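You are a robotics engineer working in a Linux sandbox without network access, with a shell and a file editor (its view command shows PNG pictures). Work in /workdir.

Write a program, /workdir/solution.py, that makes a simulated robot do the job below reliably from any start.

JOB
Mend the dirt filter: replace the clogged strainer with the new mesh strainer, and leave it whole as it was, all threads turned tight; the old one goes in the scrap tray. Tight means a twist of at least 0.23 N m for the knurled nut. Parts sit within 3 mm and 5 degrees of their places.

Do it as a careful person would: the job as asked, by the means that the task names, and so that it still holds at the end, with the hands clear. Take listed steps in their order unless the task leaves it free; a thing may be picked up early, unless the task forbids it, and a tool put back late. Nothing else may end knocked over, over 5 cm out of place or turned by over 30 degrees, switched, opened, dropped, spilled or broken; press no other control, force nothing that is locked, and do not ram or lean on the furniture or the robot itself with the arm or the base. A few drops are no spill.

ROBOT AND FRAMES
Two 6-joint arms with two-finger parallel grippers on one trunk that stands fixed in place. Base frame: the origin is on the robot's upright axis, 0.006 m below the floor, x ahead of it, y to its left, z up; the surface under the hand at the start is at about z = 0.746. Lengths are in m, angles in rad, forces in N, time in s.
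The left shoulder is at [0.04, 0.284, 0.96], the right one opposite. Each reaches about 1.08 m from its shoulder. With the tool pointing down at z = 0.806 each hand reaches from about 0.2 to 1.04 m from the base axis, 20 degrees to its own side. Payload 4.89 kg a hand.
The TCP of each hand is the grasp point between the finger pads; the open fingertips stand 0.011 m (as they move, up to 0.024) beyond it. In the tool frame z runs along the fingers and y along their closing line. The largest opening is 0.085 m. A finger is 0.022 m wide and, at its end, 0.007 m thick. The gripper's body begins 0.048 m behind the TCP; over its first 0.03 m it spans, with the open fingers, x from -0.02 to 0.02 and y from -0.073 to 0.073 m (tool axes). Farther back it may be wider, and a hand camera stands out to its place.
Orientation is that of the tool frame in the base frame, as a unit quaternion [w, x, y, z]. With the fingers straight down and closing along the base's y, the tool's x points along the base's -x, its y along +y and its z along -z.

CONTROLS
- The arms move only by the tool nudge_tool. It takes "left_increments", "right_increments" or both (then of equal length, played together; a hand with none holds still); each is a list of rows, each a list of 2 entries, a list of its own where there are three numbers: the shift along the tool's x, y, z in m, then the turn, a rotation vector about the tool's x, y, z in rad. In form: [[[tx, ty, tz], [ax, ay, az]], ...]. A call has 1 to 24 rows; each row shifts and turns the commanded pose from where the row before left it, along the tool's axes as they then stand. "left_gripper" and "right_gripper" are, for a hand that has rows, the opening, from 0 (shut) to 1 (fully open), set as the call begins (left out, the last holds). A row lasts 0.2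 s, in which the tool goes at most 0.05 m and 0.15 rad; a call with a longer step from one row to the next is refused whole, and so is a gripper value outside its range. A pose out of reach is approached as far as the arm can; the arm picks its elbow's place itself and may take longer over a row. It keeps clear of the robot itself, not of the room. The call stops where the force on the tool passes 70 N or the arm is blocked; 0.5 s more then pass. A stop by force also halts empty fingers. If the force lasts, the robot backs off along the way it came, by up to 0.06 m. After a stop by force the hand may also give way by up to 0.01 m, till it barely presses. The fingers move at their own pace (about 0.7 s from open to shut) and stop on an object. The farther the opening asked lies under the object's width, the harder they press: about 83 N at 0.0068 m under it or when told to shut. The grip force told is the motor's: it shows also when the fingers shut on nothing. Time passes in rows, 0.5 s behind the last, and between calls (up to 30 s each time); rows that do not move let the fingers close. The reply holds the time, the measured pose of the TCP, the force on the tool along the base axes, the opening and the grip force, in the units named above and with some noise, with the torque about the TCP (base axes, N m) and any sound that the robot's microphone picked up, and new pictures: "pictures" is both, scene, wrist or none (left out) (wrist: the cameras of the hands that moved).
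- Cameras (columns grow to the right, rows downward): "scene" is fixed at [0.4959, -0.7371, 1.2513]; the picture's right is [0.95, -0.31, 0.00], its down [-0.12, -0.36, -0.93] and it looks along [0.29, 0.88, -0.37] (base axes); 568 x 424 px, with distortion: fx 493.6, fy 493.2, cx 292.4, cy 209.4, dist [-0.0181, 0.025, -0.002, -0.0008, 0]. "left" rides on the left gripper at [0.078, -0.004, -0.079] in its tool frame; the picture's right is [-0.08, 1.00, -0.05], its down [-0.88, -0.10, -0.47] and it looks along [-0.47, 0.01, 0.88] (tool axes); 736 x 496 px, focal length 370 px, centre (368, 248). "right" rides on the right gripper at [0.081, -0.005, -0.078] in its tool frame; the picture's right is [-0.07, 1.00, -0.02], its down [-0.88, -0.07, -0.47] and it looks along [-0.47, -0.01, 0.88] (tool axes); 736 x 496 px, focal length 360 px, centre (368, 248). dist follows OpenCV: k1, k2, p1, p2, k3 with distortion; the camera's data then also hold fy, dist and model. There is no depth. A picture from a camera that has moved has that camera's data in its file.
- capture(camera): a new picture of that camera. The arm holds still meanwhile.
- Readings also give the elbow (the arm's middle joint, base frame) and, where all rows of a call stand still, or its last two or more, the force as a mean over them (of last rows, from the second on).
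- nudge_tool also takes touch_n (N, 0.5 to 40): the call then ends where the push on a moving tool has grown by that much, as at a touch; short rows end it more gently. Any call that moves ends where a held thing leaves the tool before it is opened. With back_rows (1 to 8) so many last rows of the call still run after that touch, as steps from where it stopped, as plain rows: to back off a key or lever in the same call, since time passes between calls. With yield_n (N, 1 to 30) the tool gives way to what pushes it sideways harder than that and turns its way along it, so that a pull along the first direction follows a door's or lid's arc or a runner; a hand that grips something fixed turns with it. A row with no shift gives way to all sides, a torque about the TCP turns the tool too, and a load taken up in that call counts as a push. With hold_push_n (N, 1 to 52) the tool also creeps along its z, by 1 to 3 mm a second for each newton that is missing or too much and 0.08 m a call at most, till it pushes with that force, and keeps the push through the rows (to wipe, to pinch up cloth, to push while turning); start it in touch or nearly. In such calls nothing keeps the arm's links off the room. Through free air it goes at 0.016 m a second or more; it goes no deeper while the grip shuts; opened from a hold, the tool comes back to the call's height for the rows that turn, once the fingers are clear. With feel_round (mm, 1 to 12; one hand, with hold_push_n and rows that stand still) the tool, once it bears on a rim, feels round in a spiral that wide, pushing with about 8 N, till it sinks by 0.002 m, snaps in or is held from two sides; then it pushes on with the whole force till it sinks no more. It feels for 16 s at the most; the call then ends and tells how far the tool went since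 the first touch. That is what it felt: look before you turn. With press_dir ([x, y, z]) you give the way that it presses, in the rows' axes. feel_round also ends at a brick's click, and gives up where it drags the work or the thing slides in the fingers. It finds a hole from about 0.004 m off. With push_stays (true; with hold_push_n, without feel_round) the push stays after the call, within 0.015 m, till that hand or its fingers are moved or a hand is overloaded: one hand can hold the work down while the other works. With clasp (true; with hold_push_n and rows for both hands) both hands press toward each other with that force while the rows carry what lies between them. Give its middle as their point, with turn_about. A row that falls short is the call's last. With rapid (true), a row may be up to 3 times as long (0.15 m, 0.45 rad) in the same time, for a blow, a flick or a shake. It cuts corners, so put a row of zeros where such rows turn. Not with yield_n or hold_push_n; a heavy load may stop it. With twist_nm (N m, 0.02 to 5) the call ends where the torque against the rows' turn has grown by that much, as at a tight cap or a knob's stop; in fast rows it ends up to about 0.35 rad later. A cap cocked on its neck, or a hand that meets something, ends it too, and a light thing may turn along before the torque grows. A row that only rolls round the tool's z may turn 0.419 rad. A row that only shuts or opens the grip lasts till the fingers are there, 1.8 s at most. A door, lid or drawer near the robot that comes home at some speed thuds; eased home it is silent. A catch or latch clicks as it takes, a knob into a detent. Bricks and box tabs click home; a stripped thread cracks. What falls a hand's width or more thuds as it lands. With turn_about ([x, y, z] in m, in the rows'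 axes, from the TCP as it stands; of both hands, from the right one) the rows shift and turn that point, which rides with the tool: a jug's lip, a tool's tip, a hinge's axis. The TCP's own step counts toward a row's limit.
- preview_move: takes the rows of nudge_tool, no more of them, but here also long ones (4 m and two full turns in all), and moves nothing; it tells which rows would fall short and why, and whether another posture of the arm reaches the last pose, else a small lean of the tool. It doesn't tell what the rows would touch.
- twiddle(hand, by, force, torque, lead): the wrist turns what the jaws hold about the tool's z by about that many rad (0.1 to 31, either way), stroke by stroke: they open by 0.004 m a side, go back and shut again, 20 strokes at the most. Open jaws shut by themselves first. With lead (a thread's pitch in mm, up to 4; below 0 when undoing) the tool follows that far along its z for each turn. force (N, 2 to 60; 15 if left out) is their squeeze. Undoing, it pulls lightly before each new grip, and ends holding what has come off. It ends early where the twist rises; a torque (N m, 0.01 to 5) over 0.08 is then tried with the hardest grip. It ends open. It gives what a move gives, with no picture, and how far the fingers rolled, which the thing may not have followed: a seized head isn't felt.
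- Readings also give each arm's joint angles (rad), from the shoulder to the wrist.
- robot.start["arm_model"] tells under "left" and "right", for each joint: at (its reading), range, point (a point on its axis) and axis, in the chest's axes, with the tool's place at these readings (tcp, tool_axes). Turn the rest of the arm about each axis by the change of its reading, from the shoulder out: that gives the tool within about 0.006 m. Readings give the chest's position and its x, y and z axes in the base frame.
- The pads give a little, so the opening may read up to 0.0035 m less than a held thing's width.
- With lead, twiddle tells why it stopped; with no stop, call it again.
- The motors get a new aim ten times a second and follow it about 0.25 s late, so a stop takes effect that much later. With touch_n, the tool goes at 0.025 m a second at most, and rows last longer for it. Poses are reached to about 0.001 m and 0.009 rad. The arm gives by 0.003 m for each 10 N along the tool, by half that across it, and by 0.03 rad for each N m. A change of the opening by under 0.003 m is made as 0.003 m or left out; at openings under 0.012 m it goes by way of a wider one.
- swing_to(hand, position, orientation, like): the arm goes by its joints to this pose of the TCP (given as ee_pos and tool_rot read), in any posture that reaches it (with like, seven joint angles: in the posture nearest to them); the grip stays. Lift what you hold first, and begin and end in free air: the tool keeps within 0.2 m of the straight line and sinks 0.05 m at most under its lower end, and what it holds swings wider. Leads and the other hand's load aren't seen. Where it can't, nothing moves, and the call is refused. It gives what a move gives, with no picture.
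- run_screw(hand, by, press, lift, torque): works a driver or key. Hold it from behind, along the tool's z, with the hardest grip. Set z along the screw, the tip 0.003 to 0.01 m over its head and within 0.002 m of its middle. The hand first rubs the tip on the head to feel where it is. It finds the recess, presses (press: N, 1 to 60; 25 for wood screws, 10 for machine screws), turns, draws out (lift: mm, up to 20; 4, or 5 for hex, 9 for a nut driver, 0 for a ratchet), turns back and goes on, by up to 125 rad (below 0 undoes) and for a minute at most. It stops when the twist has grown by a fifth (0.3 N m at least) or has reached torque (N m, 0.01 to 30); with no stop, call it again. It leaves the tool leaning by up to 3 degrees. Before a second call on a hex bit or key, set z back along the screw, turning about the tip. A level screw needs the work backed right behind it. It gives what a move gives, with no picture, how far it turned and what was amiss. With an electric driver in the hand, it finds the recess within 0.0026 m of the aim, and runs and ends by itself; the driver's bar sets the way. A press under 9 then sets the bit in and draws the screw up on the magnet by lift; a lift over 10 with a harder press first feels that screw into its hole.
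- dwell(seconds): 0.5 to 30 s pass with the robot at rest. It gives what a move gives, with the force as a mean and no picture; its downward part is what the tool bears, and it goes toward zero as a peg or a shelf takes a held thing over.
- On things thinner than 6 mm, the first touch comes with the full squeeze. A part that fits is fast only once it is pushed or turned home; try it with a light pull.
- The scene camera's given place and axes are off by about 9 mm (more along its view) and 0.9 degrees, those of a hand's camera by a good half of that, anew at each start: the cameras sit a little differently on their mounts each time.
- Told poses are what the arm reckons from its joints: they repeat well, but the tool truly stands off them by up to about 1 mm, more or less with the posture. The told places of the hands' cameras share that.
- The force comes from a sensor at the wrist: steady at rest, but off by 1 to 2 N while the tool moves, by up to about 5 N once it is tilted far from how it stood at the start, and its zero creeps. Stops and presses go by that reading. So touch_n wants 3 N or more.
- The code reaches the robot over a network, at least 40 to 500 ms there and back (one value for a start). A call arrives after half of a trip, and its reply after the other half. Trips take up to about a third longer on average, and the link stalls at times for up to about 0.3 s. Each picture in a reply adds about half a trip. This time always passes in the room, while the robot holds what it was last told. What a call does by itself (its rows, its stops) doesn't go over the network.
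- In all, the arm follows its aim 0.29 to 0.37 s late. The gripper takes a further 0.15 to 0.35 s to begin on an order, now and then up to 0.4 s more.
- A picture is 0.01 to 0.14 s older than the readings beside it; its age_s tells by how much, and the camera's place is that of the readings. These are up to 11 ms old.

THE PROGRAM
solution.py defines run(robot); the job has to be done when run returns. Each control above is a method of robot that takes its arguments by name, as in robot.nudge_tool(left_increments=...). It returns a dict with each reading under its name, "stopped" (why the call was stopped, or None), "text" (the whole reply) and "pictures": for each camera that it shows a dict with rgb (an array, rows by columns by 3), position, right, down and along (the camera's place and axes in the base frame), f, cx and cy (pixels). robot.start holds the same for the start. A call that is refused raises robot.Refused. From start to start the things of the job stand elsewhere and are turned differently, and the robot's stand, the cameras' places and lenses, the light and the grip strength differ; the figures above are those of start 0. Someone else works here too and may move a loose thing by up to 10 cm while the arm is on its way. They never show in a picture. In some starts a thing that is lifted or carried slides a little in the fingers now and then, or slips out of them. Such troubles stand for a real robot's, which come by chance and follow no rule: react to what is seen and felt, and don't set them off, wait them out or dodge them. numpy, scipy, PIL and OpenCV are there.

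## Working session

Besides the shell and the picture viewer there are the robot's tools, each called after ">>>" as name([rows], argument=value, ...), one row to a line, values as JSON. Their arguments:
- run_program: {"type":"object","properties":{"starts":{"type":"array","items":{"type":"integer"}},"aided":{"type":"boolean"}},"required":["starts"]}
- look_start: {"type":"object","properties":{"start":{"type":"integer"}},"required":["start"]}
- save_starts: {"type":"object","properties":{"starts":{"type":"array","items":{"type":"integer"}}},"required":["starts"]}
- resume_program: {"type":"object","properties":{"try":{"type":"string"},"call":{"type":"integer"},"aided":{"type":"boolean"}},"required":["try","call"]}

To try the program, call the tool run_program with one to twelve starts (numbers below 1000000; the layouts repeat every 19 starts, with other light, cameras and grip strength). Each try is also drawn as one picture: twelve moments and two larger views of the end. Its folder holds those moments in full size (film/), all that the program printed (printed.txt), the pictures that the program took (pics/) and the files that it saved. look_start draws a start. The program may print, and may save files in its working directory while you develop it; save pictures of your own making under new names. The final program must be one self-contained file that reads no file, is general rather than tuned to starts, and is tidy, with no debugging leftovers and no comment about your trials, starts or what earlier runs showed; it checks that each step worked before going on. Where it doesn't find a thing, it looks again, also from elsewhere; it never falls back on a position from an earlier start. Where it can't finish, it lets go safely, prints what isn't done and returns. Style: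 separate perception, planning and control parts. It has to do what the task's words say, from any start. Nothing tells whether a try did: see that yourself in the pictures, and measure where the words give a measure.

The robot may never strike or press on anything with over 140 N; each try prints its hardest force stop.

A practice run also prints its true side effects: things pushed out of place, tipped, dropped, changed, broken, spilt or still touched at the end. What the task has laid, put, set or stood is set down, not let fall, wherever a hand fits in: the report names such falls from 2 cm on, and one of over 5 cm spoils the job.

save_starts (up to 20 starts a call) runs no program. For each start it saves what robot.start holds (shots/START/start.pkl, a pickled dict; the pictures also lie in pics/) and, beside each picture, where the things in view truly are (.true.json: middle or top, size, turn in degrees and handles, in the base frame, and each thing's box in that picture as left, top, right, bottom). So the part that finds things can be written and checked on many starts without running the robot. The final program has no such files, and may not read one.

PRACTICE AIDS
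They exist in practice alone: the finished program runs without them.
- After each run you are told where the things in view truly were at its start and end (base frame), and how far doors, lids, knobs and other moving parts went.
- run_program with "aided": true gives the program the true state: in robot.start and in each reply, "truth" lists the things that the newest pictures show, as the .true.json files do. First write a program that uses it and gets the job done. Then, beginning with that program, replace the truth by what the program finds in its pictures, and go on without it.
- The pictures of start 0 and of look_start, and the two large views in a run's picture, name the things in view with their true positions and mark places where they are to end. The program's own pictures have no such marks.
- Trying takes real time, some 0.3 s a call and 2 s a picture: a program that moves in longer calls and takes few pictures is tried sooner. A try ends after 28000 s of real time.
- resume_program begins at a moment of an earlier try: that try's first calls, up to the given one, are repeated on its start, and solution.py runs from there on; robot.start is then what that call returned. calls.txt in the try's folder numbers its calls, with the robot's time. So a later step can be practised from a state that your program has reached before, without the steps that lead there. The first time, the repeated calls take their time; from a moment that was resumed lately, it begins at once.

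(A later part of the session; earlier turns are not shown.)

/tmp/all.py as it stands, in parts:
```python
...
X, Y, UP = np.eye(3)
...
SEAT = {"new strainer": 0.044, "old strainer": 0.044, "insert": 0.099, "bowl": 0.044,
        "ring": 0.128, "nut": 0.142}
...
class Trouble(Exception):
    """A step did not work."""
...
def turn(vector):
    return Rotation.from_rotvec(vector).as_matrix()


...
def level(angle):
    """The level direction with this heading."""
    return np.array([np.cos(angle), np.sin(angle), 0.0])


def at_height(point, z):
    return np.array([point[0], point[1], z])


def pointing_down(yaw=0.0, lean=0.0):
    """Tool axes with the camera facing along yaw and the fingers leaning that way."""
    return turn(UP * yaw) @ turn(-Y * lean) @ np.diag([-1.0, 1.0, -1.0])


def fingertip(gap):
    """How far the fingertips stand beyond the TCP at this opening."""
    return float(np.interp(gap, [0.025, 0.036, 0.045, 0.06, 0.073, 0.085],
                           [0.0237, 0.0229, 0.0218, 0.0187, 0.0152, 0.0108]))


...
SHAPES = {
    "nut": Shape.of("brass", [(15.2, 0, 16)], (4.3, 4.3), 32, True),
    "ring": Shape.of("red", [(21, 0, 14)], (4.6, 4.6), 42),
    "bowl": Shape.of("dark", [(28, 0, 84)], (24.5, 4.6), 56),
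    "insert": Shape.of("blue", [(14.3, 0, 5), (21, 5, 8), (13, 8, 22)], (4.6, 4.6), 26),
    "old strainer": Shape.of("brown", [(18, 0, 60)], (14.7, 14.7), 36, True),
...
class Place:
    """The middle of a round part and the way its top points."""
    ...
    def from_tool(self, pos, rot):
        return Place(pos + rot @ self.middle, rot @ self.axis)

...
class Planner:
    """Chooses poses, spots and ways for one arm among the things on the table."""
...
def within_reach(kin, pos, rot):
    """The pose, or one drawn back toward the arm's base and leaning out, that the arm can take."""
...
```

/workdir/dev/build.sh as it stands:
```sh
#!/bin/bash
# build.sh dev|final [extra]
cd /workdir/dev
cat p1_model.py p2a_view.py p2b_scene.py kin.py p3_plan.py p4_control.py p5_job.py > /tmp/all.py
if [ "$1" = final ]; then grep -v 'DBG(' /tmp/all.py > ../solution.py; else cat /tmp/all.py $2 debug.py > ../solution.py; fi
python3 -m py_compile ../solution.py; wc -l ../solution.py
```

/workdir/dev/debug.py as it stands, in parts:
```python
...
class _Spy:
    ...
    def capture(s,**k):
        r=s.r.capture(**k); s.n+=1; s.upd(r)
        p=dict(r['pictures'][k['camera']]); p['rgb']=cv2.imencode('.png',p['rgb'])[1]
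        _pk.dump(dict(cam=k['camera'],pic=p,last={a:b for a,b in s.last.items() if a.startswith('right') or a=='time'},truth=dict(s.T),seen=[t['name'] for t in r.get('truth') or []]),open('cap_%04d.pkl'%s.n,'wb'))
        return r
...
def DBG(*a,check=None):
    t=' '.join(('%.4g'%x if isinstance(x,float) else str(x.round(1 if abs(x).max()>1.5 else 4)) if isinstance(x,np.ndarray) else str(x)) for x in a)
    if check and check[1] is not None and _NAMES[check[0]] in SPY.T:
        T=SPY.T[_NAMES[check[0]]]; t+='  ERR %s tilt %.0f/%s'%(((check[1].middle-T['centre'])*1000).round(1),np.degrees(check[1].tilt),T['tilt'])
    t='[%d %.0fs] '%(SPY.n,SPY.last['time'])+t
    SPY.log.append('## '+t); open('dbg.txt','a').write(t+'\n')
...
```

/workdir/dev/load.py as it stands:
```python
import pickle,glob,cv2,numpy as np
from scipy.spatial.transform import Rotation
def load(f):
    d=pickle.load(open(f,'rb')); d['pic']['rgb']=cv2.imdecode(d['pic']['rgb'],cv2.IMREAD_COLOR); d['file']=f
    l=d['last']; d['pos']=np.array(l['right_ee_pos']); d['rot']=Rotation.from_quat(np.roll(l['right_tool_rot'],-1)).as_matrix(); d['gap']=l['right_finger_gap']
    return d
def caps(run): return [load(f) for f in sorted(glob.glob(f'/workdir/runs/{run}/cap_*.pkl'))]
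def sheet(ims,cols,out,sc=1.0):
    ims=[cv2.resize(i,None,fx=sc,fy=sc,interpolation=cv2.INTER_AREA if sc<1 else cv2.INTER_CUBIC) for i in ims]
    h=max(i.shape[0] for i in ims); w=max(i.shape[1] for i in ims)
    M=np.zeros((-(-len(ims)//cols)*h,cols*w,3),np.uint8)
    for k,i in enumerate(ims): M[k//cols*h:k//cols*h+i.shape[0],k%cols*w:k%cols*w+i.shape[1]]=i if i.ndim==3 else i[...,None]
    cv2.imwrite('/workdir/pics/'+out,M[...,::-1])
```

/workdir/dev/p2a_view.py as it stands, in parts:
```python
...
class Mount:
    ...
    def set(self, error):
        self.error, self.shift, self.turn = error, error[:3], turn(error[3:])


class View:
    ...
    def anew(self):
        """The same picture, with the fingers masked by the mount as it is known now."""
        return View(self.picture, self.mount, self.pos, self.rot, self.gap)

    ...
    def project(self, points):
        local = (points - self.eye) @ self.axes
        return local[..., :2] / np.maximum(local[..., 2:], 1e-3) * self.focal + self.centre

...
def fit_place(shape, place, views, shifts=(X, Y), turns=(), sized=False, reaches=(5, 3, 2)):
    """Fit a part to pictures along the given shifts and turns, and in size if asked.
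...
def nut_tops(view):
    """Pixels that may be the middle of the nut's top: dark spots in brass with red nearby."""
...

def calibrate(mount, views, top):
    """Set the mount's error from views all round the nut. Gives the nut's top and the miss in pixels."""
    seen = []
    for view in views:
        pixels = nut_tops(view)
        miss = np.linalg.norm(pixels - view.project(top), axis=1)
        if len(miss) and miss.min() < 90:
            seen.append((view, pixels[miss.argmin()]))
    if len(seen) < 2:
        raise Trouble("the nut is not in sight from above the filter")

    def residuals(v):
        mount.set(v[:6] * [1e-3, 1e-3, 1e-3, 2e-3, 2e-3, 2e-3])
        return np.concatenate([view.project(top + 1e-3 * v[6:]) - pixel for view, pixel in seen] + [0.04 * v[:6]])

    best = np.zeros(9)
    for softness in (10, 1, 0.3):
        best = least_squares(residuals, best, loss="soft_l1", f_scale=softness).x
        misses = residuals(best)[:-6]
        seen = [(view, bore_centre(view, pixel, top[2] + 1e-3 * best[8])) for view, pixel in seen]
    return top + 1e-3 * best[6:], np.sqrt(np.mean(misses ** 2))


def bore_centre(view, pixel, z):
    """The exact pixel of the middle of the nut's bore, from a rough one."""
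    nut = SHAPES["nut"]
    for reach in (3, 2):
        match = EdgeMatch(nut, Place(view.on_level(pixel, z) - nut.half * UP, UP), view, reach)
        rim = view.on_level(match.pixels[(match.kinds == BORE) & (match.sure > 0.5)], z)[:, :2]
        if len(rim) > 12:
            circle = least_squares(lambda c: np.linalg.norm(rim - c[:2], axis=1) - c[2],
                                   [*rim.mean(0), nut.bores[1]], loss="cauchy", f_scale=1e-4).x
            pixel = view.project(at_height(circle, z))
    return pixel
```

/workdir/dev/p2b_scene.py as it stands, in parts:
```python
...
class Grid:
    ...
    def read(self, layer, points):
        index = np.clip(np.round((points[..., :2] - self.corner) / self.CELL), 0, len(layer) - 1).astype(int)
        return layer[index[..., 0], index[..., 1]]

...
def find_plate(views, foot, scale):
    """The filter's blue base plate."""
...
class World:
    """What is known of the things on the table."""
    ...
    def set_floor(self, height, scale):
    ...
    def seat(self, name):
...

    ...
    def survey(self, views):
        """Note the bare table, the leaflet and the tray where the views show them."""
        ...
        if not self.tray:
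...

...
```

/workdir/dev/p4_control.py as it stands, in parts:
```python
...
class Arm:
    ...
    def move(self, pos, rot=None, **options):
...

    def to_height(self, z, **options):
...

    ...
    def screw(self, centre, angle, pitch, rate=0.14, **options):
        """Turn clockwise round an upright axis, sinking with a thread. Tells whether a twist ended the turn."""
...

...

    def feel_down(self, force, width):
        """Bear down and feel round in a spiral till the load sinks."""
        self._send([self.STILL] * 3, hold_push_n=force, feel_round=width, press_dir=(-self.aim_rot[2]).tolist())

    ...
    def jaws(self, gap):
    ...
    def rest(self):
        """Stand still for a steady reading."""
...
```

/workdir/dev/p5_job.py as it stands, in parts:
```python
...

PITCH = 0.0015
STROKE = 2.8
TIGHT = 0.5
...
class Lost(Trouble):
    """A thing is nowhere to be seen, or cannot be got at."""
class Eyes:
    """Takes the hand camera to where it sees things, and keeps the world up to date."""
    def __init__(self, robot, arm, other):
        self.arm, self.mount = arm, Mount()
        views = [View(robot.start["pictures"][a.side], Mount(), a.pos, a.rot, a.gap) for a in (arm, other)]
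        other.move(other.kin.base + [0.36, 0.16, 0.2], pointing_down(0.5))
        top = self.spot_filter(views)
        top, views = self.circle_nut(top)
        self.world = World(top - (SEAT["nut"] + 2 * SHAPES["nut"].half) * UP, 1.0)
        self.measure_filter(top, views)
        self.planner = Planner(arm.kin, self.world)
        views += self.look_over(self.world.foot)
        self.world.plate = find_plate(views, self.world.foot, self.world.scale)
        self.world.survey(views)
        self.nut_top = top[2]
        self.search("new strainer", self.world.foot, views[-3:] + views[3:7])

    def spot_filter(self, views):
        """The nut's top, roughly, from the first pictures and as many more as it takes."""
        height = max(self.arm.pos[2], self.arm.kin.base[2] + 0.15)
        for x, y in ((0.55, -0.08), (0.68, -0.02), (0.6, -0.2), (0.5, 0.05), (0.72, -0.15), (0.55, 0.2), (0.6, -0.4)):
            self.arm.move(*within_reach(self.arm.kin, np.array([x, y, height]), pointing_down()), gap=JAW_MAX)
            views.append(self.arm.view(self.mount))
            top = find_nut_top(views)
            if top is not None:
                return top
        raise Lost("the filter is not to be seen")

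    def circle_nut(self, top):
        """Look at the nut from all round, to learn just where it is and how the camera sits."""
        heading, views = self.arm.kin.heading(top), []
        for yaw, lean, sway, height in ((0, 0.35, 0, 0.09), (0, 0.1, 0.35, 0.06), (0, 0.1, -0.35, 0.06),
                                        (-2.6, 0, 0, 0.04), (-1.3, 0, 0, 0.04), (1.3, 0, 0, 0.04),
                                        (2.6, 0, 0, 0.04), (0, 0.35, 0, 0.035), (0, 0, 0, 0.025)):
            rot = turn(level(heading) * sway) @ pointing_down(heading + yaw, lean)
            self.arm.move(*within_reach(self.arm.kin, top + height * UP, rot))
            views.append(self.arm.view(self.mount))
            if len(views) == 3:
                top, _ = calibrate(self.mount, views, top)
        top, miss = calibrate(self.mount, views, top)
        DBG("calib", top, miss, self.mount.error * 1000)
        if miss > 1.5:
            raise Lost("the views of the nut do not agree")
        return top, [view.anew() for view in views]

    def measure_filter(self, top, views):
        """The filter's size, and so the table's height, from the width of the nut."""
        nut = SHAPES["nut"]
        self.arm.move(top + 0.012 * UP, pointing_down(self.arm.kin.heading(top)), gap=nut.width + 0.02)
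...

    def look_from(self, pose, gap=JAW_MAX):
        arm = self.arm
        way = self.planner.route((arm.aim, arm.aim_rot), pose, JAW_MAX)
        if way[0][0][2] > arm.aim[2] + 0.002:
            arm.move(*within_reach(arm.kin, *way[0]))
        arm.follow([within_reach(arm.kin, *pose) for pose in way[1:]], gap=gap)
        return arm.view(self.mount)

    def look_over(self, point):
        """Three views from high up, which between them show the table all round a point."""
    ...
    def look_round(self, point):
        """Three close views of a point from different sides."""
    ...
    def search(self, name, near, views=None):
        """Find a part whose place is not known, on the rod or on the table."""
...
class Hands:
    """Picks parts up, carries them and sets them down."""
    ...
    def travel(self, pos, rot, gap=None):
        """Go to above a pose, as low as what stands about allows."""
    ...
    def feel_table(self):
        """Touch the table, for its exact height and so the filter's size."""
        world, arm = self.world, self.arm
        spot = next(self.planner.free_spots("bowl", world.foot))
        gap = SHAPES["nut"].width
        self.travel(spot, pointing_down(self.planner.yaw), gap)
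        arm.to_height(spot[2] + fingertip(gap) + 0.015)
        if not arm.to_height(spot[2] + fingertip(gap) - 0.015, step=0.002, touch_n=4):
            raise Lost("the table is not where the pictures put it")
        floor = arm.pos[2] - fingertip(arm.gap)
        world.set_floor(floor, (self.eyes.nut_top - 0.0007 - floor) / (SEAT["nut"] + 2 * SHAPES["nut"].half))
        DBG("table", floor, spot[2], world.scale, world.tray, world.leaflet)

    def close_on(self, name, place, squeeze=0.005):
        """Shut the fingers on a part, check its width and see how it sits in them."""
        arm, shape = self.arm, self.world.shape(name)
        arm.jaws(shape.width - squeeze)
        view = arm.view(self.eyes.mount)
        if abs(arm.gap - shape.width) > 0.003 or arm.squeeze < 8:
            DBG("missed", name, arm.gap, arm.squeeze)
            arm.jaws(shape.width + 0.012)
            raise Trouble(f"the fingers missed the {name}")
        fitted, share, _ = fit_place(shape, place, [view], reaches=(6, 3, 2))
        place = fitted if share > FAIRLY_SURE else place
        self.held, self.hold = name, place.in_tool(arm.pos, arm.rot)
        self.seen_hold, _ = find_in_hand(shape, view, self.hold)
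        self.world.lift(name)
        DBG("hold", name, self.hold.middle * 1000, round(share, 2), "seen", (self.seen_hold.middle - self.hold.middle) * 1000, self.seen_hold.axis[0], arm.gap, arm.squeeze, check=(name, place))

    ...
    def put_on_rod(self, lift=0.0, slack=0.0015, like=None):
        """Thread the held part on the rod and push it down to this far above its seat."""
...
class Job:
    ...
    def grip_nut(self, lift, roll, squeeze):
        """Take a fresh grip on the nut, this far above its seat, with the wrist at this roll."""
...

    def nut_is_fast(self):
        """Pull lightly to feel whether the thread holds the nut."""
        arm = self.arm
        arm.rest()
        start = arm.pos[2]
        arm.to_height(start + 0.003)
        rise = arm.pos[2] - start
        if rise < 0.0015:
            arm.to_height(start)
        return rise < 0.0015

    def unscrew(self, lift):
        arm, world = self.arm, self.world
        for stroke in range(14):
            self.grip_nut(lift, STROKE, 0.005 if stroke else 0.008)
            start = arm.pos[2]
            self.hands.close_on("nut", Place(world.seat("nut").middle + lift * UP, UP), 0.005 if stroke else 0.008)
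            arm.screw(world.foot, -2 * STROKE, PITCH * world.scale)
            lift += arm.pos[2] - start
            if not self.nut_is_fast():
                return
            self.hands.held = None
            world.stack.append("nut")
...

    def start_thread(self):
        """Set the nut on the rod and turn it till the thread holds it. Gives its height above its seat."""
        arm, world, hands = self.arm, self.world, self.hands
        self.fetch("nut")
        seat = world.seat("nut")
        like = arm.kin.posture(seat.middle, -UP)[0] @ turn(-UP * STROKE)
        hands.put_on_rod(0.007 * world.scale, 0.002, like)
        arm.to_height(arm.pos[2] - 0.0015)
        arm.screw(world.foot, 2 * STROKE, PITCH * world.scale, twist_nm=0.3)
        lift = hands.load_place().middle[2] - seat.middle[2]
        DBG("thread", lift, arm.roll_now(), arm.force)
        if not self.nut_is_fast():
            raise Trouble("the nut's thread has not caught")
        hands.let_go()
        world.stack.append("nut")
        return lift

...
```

```bash
cd /workdir/dev && python3 - <<'E'
s=open('p2a_view.py').read()
old=s[s.index('def calibrate('):s.index('def bore_centre(')]
new='''def calibrate(mount, views, top, felt=False):
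    """Set the mount's error from views all round the nut. Gives the nut's top and the miss in pixels.

    The top's height is kept if it has been felt.
    """
    seen = []
    for view in views:
        pixels = nut_tops(view)
        miss = np.linalg.norm(pixels - view.project(top), axis=1)
        if len(miss) and miss.min() < 90:
            seen.append((view, pixels[miss.argmin()]))
    if len(seen) < 2:
        raise Trouble("the nut is not in sight from above the filter")

    def shifted(v):
        return top + 1e-3 * v[6:] * [1, 1, not felt]

    def residuals(v):
        mount.set(v[:6] * [1e-3, 1e-3, 1e-3, 2e-3, 2e-3, 2e-3])
        misses = [(view.project(shifted(v)) - pixel) * (0.3 if felt and view.rot[2, 2] > -0.99 else 1.0)
                  for view, pixel in seen]
        return np.concatenate(misses + [0.04 * v[:6]])

    best = np.zeros(9)
    for softness in (10, 1, 0.3):
        best = least_squares(residuals, best, loss="soft_l1", f_scale=softness).x
        miss = np.sqrt(np.mean(residuals(best)[:-6] ** 2))
        seen = [(view, bore_centre(view, pixel, shifted(best)[2])) for view, pixel in seen]
    return shifted(best), miss


'''
s=s.replace(old,new); open('p2a_view.py','w').write(s)

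s=open('p5_job.py').read()
old=s[s.index('        top = self.spot_filter(views)'):s.index('    def spot_filter')]
new='''        top, views = self.circle_nut(self.spot_filter(views))
        nut = SHAPES["nut"]
        scale = fit_place(nut, Place(top - nut.half * UP, UP), views[3:], (UP,), sized=True)[2]
        self.world = World(top - (SEAT["nut"] + 2 * nut.half) * scale * UP, scale)
        self.world.plate = find_plate(views, self.world.foot, scale)
        self.planner, self.nut_top = Planner(arm.kin, self.world), top[2]
        DBG("scale", scale)
        views += self.look_over(self.world.foot)
        self.world.survey(views)
        self.search("new strainer", self.world.foot, views[-3:] + views[3:8])

'''
s=s.replace(old,new)
old=s[s.index('    def circle_nut'):s.index('    def look_from')]
new='''    def circle_nut(self, top):
        """Look at the nut from all round and touch it, to learn just where it is and how the camera sits."""
        arm, heading, views = self.arm, self.arm.kin.heading(top), []
        for yaw, lean, sway, height in ((0, 0.35, 0, 0.09), (0, 0.1, 0.35, 0.06), (0, 0.1, -0.35, 0.06),
                                        (-2.6, 0, 0, 0.035), (-1.3, 0, 0, 0.035), (1.3, 0, 0, 0.035),
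                                        (2.6, 0, 0, 0.035), (0, 0, 0, 0.1), (0, 0, 0, 0.025)):
            rot = turn(level(heading) * sway) @ pointing_down(heading + yaw, lean)
            arm.move(*within_reach(arm.kin, top + height * UP, rot))
            views.append(arm.view(self.mount))
            if len(views) in (3, 9):
                top, miss = calibrate(self.mount, views, top)
        DBG("calib", top, miss, self.mount.error * 1000)
        if miss > 1.5:
            raise Lost("the views of the nut do not agree")
        arm.move(top + 0.04 * UP, gap=0.014)
        top, miss = calibrate(self.mount, views, at_height(top, arm.feel_height(top[2])), felt=True)
        DBG("calib", top, miss, list(self.mount.error.round(6)))
        return top, [view.anew() for view in views]

'''
s=s.replace(old,new)
old=s[s.index('        gap = SHAPES["nut"].width\n'):s.index('        DBG("table"')]
new='''        self.travel(spot, pointing_down(self.planner.yaw), 0.014)
        floor = arm.feel_height(spot[2])
        world.set_floor(floor, (self.eyes.nut_top - floor) / (SEAT["nut"] + 2 * SHAPES["nut"].half))
'''
s=s.replace(old,new)
old=s[s.index('    def nut_is_fast'):s.index('    def start_thread')]
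new='''    def nut_is_fast(self):
        """Pull lightly to feel whether the thread holds the nut."""
        return self.arm.to_height(self.arm.pos[2] + 0.008, step=0.001, touch_n=7)

    def unscrew(self, lift):
        arm, world = self.arm, self.world
        pitch, free = PITCH * world.scale, THREAD * world.scale
        for stroke in range(14):
            self.grip_nut(lift, STROKE, 0.005 if stroke else 0.008)
            rise = np.clip(free - lift, 0, pitch * STROKE / np.pi)
            arm.screw(world.foot, -2 * STROKE, rise * np.pi / STROKE)
            lift += rise
            DBG("unscrew", lift, arm.force, arm.twist, arm.gap)
            if lift > free - pitch / 4:
                self.hands.note_hold("nut", Place(world.seat("nut").middle + lift * UP, UP), (UP,))
                if not self.nut_is_fast():
                    return
                self.hands.held = None
                world.stack.append("nut")
        raise Trouble("the nut does not come off")

'''
s=s.replace(old,new)
s=s.replace("PITCH = 0.0015\n","PITCH, THREAD = 0.0015, 0.007\n").replace("hands.put_on_rod(0.007 * world.scale","hands.put_on_rod(THREAD * world.scale")
old=s[s.index('    def close_on'):s.index('        place = fitted if share')]
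new='''    def close_on(self, name, place):
        self.arm.jaws(self.world.shape(name).width - 0.005)
        self.note_hold(name, place, (X, Y))

    def note_hold(self, name, place, shifts):
        """Check the width of what the fingers grip, and see how it sits in them."""
        arm, shape = self.arm, self.world.shape(name)
        view = arm.view(self.eyes.mount)
        if abs(arm.gap - shape.width) > 0.003 or arm.squeeze < 8:
            DBG("missed", name, arm.gap, arm.squeeze)
            arm.jaws(shape.width + 0.012)
            raise Trouble(f"the fingers missed the {name}")
        fitted, share, _ = fit_place(shape, place, [view], shifts, reaches=(6, 3, 2))
'''
s=s.replace(old,new)
open('p5_job.py','w').write(s)

s=open('p4_control.py').read()
s=s.replace('''    def feel_down(self''','''    def feel_height(self, guess):
        """Lower the fingertips on to a surface at about this height. Gives its true height."""
        self.to_height(guess + fingertip(self.gap) + 0.014)
        if not self.to_height(guess + fingertip(self.gap) - 0.014, step=0.0012, touch_n=4):
            raise Trouble("the fingers felt nothing where the pictures show a surface")
        return self.pos[2] - fingertip(self.gap)

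    def feel_down(self''')
open('p4_control.py','w').write(s)
E
cat > x_show.py <<'E'

FAIRLY_SURE, CERTAIN = 0.12, 0.4
_park = Hands.set_down
def _show(self, pose):
    arm=self.arm; left=LEFT[0]
    p0,r0=arm.aim,arm.aim_rot
    arm.to_height(1.05)
    spot=np.array([0.52,0.0,1.05])
    left.move(spot+[0.0,0.0,0.2],pointing_down(0))
    for lean,dz in ((np.pi/2,0.06),(np.pi/2+0.75,0.06)):
        rot=pointing_down(np.pi/2,lean)
        arm.move(spot-rot@self.hold.middle,rot)
        for dx in (0.04,):
            left.move(spot+[dx,0.0 if lean<2 else 0.04,dz+(0.02 if self.held in('bowl',) else 0)]); left.rest()
            SPY.capture(camera='left')
        left.move(spot+[0,0,0.2])
    arm.move(at_height(p0,1.05),r0)
    left.move(left.kin.base + [0.36, 0.16, 0.2], pointing_down(0.5))
    _park(self,pose)
    self.eyes.look_round(self.hold.from_tool(*pose).middle)
Hands.set_down=_show
Hands.check_hold=lambda self: (self.arm.view(self.eyes.mount), False)[1]
LEFT=[]
_ei=Eyes.__init__
def _e(self,robot,arm,other):
    LEFT.append(other); _ei(self,robot,arm,other)
Eyes.__init__=_e
E
./build.sh dev x_show.py
```

```text
1830 ../solution.py
```

>>> run_program(starts=[21], aided=true)

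```text
start 21: the program ran to its end; ended at 1627 s after 539 calls; force stops 3, the hardest at 116 N; side effects: df clogged on the floor; picture: runs/017_start21/film.png
truly, at the start (base frame, m): mesh strainer middle [0.515, -0.237, 0.782], turned -13.0 degrees; filter bowl middle [0.633, -0.093, 0.841], turned -95.0 degrees; magnet ring middle [0.633, -0.093, 0.893], turned -95.0 degrees; knurled nut middle [0.633, -0.093, 0.909], turned -95.0 degrees; scrap tray top [0.628, 0.135, 0.754], turned -92.0 degrees
truly, at the end (base frame, m): mesh strainer middle [0.515, -0.239, 0.782], turned -13.0 degrees; swirl insert middle [0.568, -0.088, 0.763], turned 18.0 degrees; filter bowl middle [0.463, -0.026, 0.78], turned -103.0 degrees; magnet ring middle [0.787, -0.064, 0.757], turned -110.0 degrees; knurled nut middle [0.423, 0.039, 0.758], turned -82.0 degrees; clogged strainer middle [0.646, 0.089, 0.029], turned -27.0 degrees; scrap tray top [0.627, 0.136, 0.754], turned -93.0 degrees
the fingers missed the ring
the ring is not to be seen on the rod
the right arm did not get to its aim
the right arm did not get to its aim
the right arm did not get to its aim
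the right arm did not get to its aim
the right arm did not get to its aim
the left arm did not get to its aim
the left arm did not get to its aim
the left arm did not get to its aim
the left arm did not get to its aim
the left arm did not get to its aim
Stopped: it went wrong too often. Not done: take the insert off; put the clogged strainer in the scrap tray; fit the new strainer; fit the insert; fit the bowl; fit the ring; screw the nut on tight.
```

```bash
cd /workdir/runs/017_start21; cat dbg.txt | cut -c1-250
```

```text
[31 45s] calib [ 0.6322 -0.0931  0.9191] 0.1855 [-6.5  3.  -4.1 -1.5  2.3 12.7]
[34 52s] calib [ 0.6323 -0.0931  0.9185] 0.1291 [np.float64(-0.006427), np.float64(0.001939), np.float64(-0.004742), np.float64(-0.005438), np.float64(0.001064), np.float64(0.012122)]
[34 52s] scale 1.038
[43 64s] search new strainer Place(middle=array([ 0.5159, -0.2356,  0.7857]), axis=array([0., 0., 1.])) 0.46705723
[53 90s] closer new strainer Place(middle=array([ 0.5149, -0.2371,  0.7821]), axis=array([ 0.0004, -0.0082,  1.    ])) 0.45703256  ERR [-0.1 -0.1  0.1] tilt 0/0
[56 107s] table 0.7507 0.7546 1.062 Block(foot=array([0.6298, 0.1294, 0.7507]), heading=np.float64(0.0), half=array([0.0525, 0.0675]), height=0.03, rounding=0.0) Block(foot=array([ 0.9521, -0.1151,  0.7507]), heading=np.float64(0.03490658503988659), 
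[63 116s] on rod nut -0.004824 0.7088053  ERR [-0.7 -0.1  1. ] tilt 0/0
[73 139s] unscrew 0.001415 [ 0.9 -0.8  2.2] 0.03018 0.0331
[81 158s] unscrew 0.002835 [-0.5 -0.7  4.6] 0.03016 0.0337
[91 180s] unscrew 0.004255 [ 0.5 -0.2  2.6] 0.03 0.034
[97 198s] unscrew 0.005674 [ 0.2 -0.8  2.6] 0.04008 0.0337
[103 215s] unscrew 0.007094 [ 0.3 -0.3  2.7] 0.04016 0.0331
[105 216s] hold nut [-0.5  0.  18.1] 0.67 seen [-1.5 -0.2  1.7] -0.0006832 0.0331 49.9  ERR [-0.7 -0.1  0.7] tilt 0/0
[116 240s] unscrew 0.007434 [ 0.3 -1.3  2.5] 0.03 0.034
[118 241s] hold nut [ 0.4  0.7 19.6] 0.54 seen [ 0.0736 -0.4428  0.0521] -0.02699 0.034 58  ERR [-0.7 -0.1  0.4] tilt 0/0
[172 475s] set down nut True [-85.9 126.8   1.3] [0.4229 0.0397 0.7613]
[194 513s] on rod ring -1.268 0.24358414  ERR [-0.7 -0.1 -0.2] tilt 0/0
[205 533s] missed ring 0.04 0.1
[212 545s] on rod ring 0 0  ERR [-0.7 -0.1 -0.1] tilt 0/0
[216 552s] on rod ring 0 0  ERR [-0.7 -0.1 -0.1] tilt 0/0
[225 566s] search ring Place(middle=array([0.8882, 0.0354, 0.8221]), axis=array([0.3674, 0.0601, 0.9281])) 0.5273874
[234 595s]   !! call [0.9975, -0.5239, 0.9159]  None ['right hand out of reach, approached as far as the arm can: row 6 (row 6: joint 3 at its end (1 is at the shoulder); short by 0.027 m and 0.087 rad)']
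[239 608s] on rod ring 1.238 0.35966626  ERR [-0.7 -0.1  1.1] tilt 0/0
[245 616s] on rod ring 1.438 0.35994837  ERR [-0.7 -0.1  1.3] tilt 0/0
[253 625s] hold ring [-0.5 -0.4 18.2] 0.38 seen [-0.8  0.2  1.6] -0.005722 0.0439 51.9  ERR [ 0.1 -0.4  1.2] tilt 0/0
[307 863s] set down ring True [21.7 22.9  5.6] [ 0.7881 -0.0655  0.7649]
[327 899s] on rod bowl 4.812 0.50378263  ERR [-3.7 -1.1 -0.1] tilt 0/6
[330 907s]   !! call [0.6721, -0.0843, 0.9025] stopped in row 3 (right hand): the force on the tool passed its limit at 83 N (the reading None []
[337 916s] on rod bowl 6.823 0.33808622  ERR [ 0.3 -2.1  2. ] tilt 0/4
[344 925s] hold bowl [ 1.7 -1.3 40.4] 0.54 seen [ 0.0951 -0.1821 -0.189 ] 0.008186 0.0599 52.9  ERR [-0.6 -3.3  2. ] tilt 0/3
[442 1402s] set down bowl True [-69.   61.1 -26.6] [ 0.4343 -0.0136  0.7708]
[463 1440s] on rod insert -0.3814 0.34190392  ERR [-0.7 -0.1  0.3] tilt 0/0
[466 1450s]   !! call [0.6395, -0.0293, 0.9002] stopped in row 4 (right hand): the force on the tool passed its limit at 116 N (the readin None []
[473 1459s] on rod insert 1.182 0.9047186  ERR [-0.7 -0.1  1.8] tilt 0/0
[481 1468s] hold insert [ 0.6 -0.6 23.5] 0.56 seen [-1.1  0.1  2.1] -0.03212 0.0256 26.9  ERR [-0.4 -0.   1.8] tilt 0/0
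[497 1524s]   !! call [0.5206, -0.0211, 1.0508]  None ['right hand out of reach, approached as far as the arm can: row 7 (row 7: joint 4 at its end (1 is at the shoulder); short by 0.002 m and 0.07 rad)']
[520 1588s]   !! call [0.5629, -0.0636, 0.7843] stopped in row 8 (right hand): the force on the tool passed its limit at 98 N (the reading None []
[521 1590s]   !! call [0.564, -0.0663, 1.0499]  thud, thud, thud, thud []
[522 1593s]   !! call [0.564, -0.0664, 1.0499]  None ['left hand out of reach, approached as far as the arm can: row 11 (row 11: the arm would meet the other arm; short by 0.004 m and 0.0 rad)']
[524 1596s]   !! call [0.5641, -0.0661, 1.0499]  None ['left hand out of reach, approached as far as the arm can: row 1 (row 1: the arm would meet the other arm; short by 0.032 m and 0.017 rad)']
[526 1598s]   !! call [0.5641, -0.0661, 1.0499]  None ['left hand out of reach, approached as far as the arm can: row 1 (row 1: the arm would meet the other arm; short by 0.032 m and 0.017 rad)']
[528 1600s]   !! call [0.5641, -0.0661, 1.0499]  None ['left hand out of reach, approached as far as the arm can: row 1 (row 1: the arm would meet the other arm; short by 0.032 m and 0.017 rad)']
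[530 1602s]   !! call [0.5641, -0.0661, 1.0499]  None ['left hand out of reach, approached as far as the arm can: row 1 (row 1: the arm would meet the other arm; short by 0.032 m and 0.017 rad)']
```

```bash
cd /workdir/dev; python3 - <<'E'
from load import *
C=[d for d in caps('017_start21') if d['cam']=='left']
print([d['file'][-8:-4] for d in C])
sheet([d['pic']['rgb'][60:420,150:590] for d in C][:8],3,'a.png',1.2)
E
```

```text
['0130', '0138', '0265', '0273', '0389', '0400', '0495', '0503', '0512']
```

View /workdir/pics/a.png

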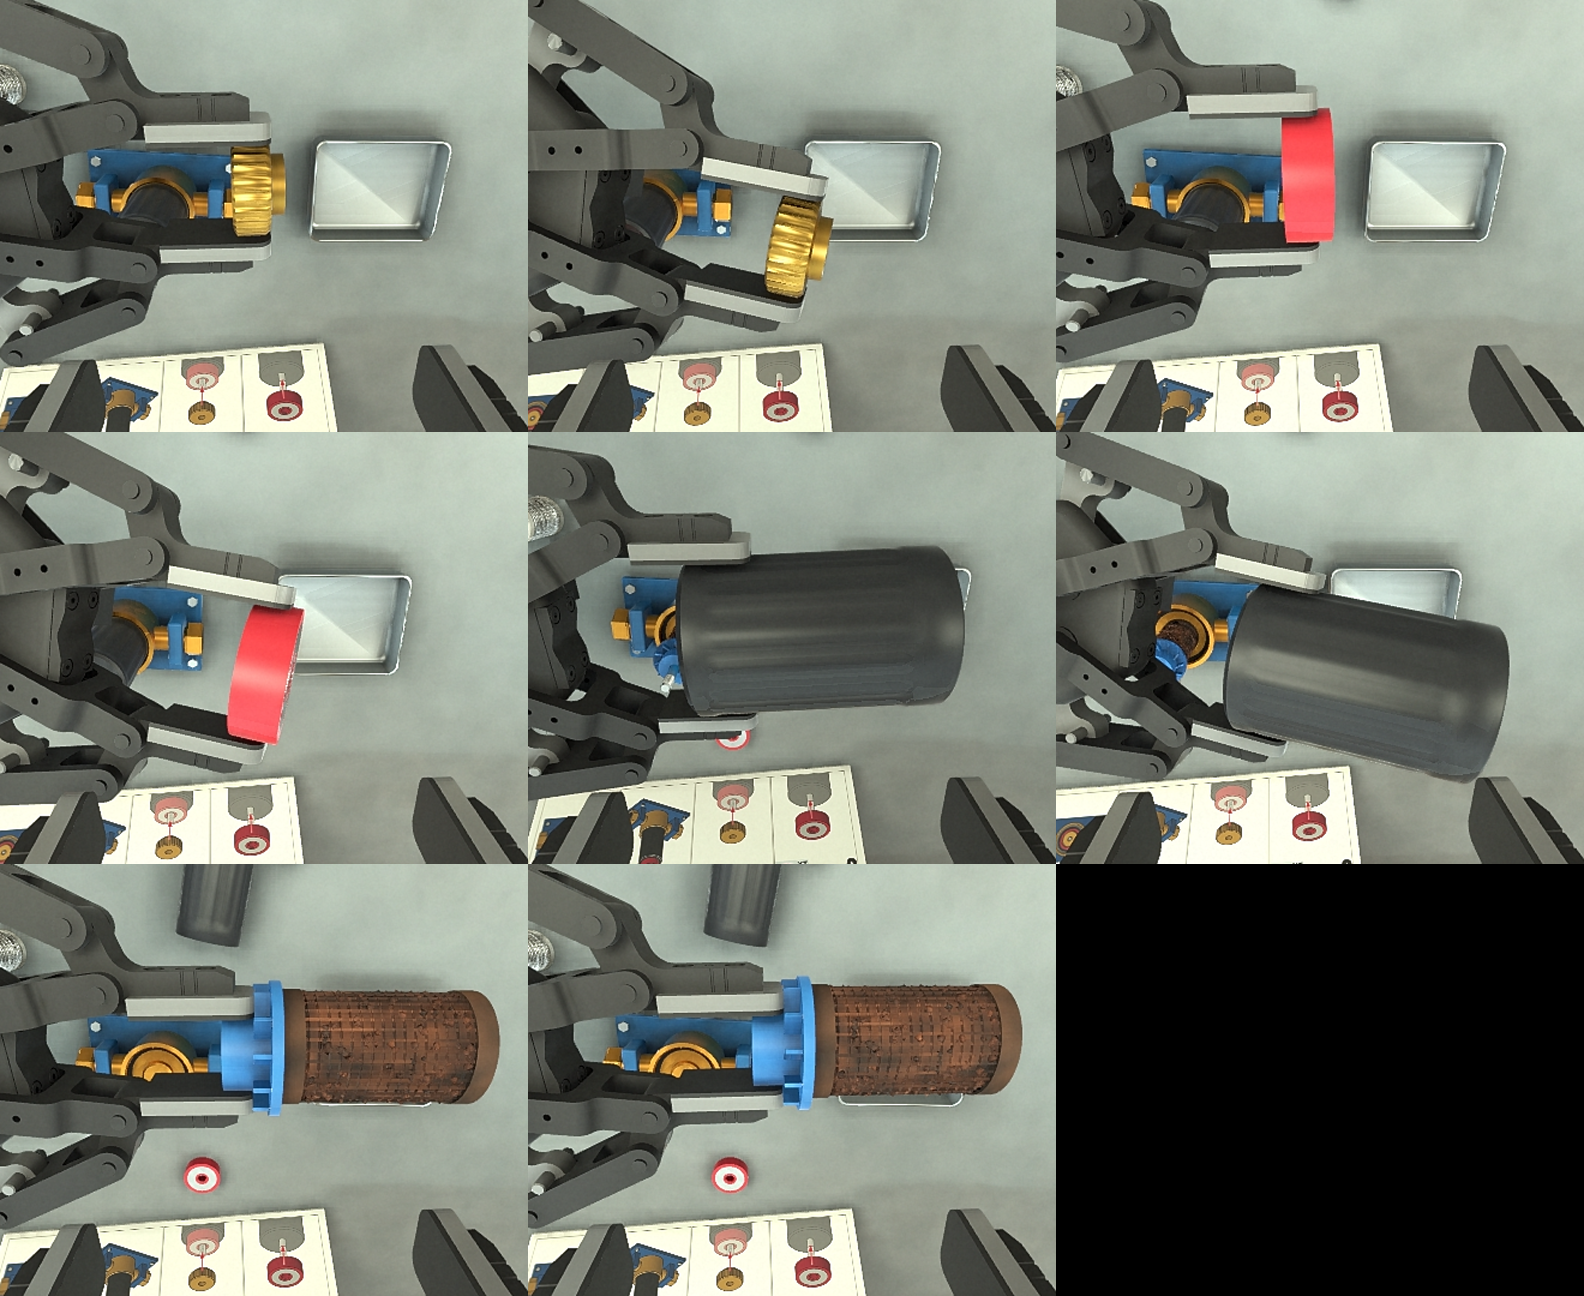

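```bash
cd /workdir/runs/017_start21; cat > /workdir/dev/lg.sh <<'E'
#!/bin/bash
# lg.sh run a b
awk -v a=$2 -v b=$3 '($1+0)>=a && ($1+0)<=b' /workdir/runs/$1/log.txt | sed "s/'right_increments'/n/; s/'left_increments'/L/; s/'right_gripper': \(....\)[0-9]*/g \1/" | cut -c1-150
E
chmod +x /workdir/dev/lg.sh; /workdir/dev/lg.sh 017_start21 141 152; /workdir/dev/lg.sh 017_start21 164 172; /workdir/dev/lg.sh 017_start21 324 331;  /workdir/dev/lg.sh 017_start21 460 486; cd /workdir/dev; python3 - <<'E'
from load import *
for n in (118,194,327,463):
    d=load(f'/workdir/runs/017_start21/cap_{n:04d}.pkl'); print(n,d['last']['right_joint angles'],d['rot'][:,2].round(3))
E
```

```text
141 t322.3 p[0.5414, 0.0181, 1.0657] f[0.8, -2.5, -2.0] tz0.11 gap0.034 58.2 {n: 24} | 
142 t327.9 p[0.5444, 0.0122, 1.0674] f[1.3, -2.6, -1.5] tz0.19 gap0.034 58.2 {n: 24} | 
143 t333.5 p[0.5461, 0.0066, 1.071] f[0.9, -2.4, -2.0] tz0.14 gap0.034 57.6 {n: 24} | 
144 t339.1 p[0.5483, 0.0016, 1.0741] f[1.3, -2.6, -1.5] tz0.21 gap0.034 58.2 {n: 24} | 
145 t344.6 p[0.5516, -0.0047, 1.0776] f[1.2, -2.4, -1.7] tz0.2 gap0.034 57.8 {n: 24} | 
146 t350.3 p[0.5532, -0.0095, 1.079] f[1.0, -2.4, -1.8] tz0.16 gap0.034 57.8 {n: 24} | 
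147 t355.9 p[0.5543, -0.0152, 1.0815] f[1.2, -2.2, -1.9] tz0.19 gap0.034 58.2 {n: 24} | 
148 t361.5 p[0.5558, -0.0193, 1.0852] f[1.0, -1.7, -2.4] tz0.16 gap0.034 58.2 {n: 24} | 
149 t367.1 p[0.5573, -0.0241, 1.0875] f[1.3, -1.7, -2.3] tz0.2 gap0.034 58.4 {n: 24} | 
150 t372.6 p[0.5586, -0.0294, 1.0892] f[1.2, -0.9, -1.9] tz0.16 gap0.034 57.6 {n: 24} | 
151 t378.2 p[0.5602, -0.0335, 1.0932] f[0.8, -1.1, -2.3] tz0.12 gap0.034 57.4 {n: 24} | 
152 t383.8 p[0.5621, -0.0382, 1.0961] f[1.3, -0.5, -2.7] tz0.13 gap0.034 57.9 {n: 24} | 
164 t450.9 p[0.5587, -0.0629, 1.0957] f[0.9, -0.1, -2.0] tz0.04 gap0.0337 57.4 {n: 24} | 
165 t456.5 p[0.5566, -0.0681, 1.0934] f[0.9, -0.6, -1.6] tz0.04 gap0.0337 58.5 {n: 24} | 
166 t461.7 p[0.5528, -0.0728, 1.0918] f[0.4, 0.0, -1.5] tz0.02 gap0.0337 58.1 {n: 22} | 
167 t465.7 p[0.5528, -0.0728, 1.0918] f[0.2, -0.3, -1.1] tz0.02 gap0.0337 57.6 {L: 15} | 
168 t469.5 p[0.5397, 0.0298, 0.8539] f[0.9, 0.1, -1.3] tz0.05 gap0.0337 58.3 {n: 15} | 
169 t470.7 p[0.54, 0.0297, 0.8541] f[0.9, 0.2, -1.0] tz0.04 gap0.0337 58.1 {n: 2} | 
171 t473.3 p[0.4237, 0.0363, 0.7802] f[3.2, -1.0, 7.9] tz0.05 gap0.0337 57.6 {n: 8} | 
172 t474.7 p[0.4217, 0.0344, 0.7801] f[0.7, -0.1, -0.1] tz0.01 gap0.0337 58.4 {'touch_n': 4, n: 24} | stopped in row 4 (right hand): the force on the 
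325 t898.2 p[0.5613, -0.14, 0.9156] f[1.4, -0.1, -1.7] tz0.06 gap0.0851 0.0 {n: 6, g 1.0} | 
326 t899.4 p[0.5611, -0.1399, 0.9157] f[1.7, 0.2, -1.8] tz0.05 gap0.0851 0.1 {n: 2} | 
328 t901.2 p[0.6451, -0.1517, 0.9199] f[1.5, -0.5, -2.1] tz0.07 gap0.0772 0.1 {n: 3, g 0.91} | 
329 t904.9 p[0.6796, -0.0952, 0.9089] f[1.9, -0.4, -1.7] tz0.09 gap0.0772 0.1 {'touch_n': 6, n: 14} | 
330 t906.7 p[0.6721, -0.0843, 0.9025] f[5.8, -4.4, -3.2] tz0.27 gap0.0776 1.5 {n: 3} | stopped in row 3 (right hand): the force on the tool passed its
331 t907.7 p[0.6731, -0.0854, 0.9207] f[1.6, -0.6, -1.9] tz0.06 gap0.0805 0.0 {n: 1} | 
461 t1439.4 p[0.6363, -0.2138, 0.9532] f[1.9, -0.4, -0.7] tz0.08 gap0.0848 0.0 {n: 6, g 1.0} | 
462 t1440.5 p[0.636, -0.2136, 0.9533] f[1.3, -0.2, -1.1] tz0.04 gap0.0848 0.1 {n: 2} | 
464 t1443.0 p[0.7198, -0.1127, 0.9412] f[1.7, -0.6, -0.9] tz0.08 gap0.0461 0.2 {n: 6, g 0.53} | 
465 t1448.1 p[0.6757, -0.0289, 0.9072] f[2.0, -0.5, -0.5] tz0.08 gap0.0461 0.0 {'touch_n': 6, n: 21} | 
466 t1449.5 p[0.6395, -0.0293, 0.9002] f[-28.5, 7.2, 3.3] tz-1.92 gap0.0461 2.9 {n: 4} | stopped in row 4 (right hand): the force on the tool passed i
467 t1450.7 p[0.6507, -0.0337, 0.9476] f[1.6, -1.1, -1.2] tz0.07 gap0.0432 0.1 {n: 2} | 
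468 t1453.6 p[0.5061, -0.137, 1.0652] f[1.9, -0.5, -0.2] tz-0.01 gap0.0851 0.1 {n: 10, g 1.0} | 
469 t1454.8 p[0.5061, -0.1368, 1.065] f[1.6, -0.7, -0.2] tz-0.01 gap0.0851 0.0 {n: 2} | 
471 t1457.6 p[0.6353, -0.0917, 0.9474] f[1.3, -0.3, -0.5] tz-0.01 gap0.0851 0.1 {n: 8, g 1.0} | 
472 t1458.8 p[0.6351, -0.0919, 0.9475] f[1.6, -0.3, -0.4] tz0.0 gap0.0851 0.1 {n: 2} | 
474 t1460.7 p[0.6347, -0.0909, 0.8985] f[1.2, -0.1, -0.4] tz-0.02 gap0.0452 0.1 {n: 3, g 0.53} | 
475 t1461.9 p[0.6347, -0.091, 0.8925] f[1.1, -0.8, 0.2] tz-0.02 gap0.0452 0.3 {'touch_n': 6, n: 2} | 
476 t1462.9 p[0.6331, -0.0925, 0.8925] f[1.5, -0.8, -0.4] tz-0.01 gap0.0452 0.5 {n: 1} | 
477 t1463.9 p[0.6331, -0.0925, 0.8924] f[1.4, -0.7, -0.4] tz-0.01 gap0.0452 0.5 {n: 1} | 
478 t1464.9 p[0.6325, -0.0931, 0.8924] f[1.2, -0.2, -0.4] tz-0.01 gap0.0452 0.1 {n: 1} | 
479 t1466.9 p[0.6325, -0.0931, 0.8924] f[1.1, -0.3, -0.1] tz-0.01 gap0.0256 26.3 {n: 1, g 0.26} | 
480 t1468.1 p[0.6325, -0.0931, 0.8924] f[1.1, -0.5, -0.2] tz-0.02 gap0.0256 26.9 {n: 2} | 
482 t1470.6 p[0.6314, -0.0956, 0.9579] f[1.5, -1.3, -0.8] tz-0.02 gap0.0256 26.6 {n: 6} | 
483 t1472.2 p[0.6289, -0.0985, 1.0504] f[1.5, -0.6, -1.2] tz-0.02 gap0.0256 26.8 {n: 3} | 
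484 t1476.0 p[0.629, -0.0984, 1.0504] f[1.2, -0.5, -1.6] tz-0.02 gap0.0256 26.4 {L: 15} | 
485 t1481.8 p[0.6139, -0.0873, 1.0502] f[1.9, -0.5, -0.6] tz0.04 gap0.0256 26.8 {n: 24} | 
486 t1487.3 p[0.5991, -0.0768, 1.0507] f[1.9, -1.0, -0.8] tz0.1 gap0.0256 26.5 {n: 24} | 
118 [0.314, 0.461, 0.0, 1.539, 1.998, 1.567, -2.798] [-0.002  0.002 -1.   ]
194 [0.278, 0.574, 0.0, 1.342, 2.087, 1.332, 1.203] [ 0.095  0.273 -0.957]
327 [0.169, 0.208, 0.0, 2.096, 2.588, 1.33, 0.611] [ 0.227  0.282 -0.932]
463 [0.002, 0.251, 0.0, 1.88, 2.306, 1.271, 0.443] [ 0.166  0.297 -0.94 ]
```

```bash
cd /workdir/dev; python3 - <<'E'
from load import *
C=[d for d in caps('017_start21') if d['cam']=='left']
ims=[cv2.resize(C[0]['pic']['rgb'][170:270,320:410],None,fx=7,fy=7,interpolation=cv2.INTER_CUBIC),
cv2.resize(C[3]['pic']['rgb'][195:335,320:420],None,fx=5,fy=5,interpolation=cv2.INTER_CUBIC),
cv2.resize(C[4]['pic']['rgb'][140:310,260:530],None,fx=2.8,fy=2.8,interpolation=cv2.INTER_CUBIC),
cv2.resize(C[6]['pic']['rgb'][140:290,320:580],None,fx=2.9,fy=2.9,interpolation=cv2.INTER_CUBIC)]
sheet(ims,2,'a.png',1)
E
```

```text
(no output)
```

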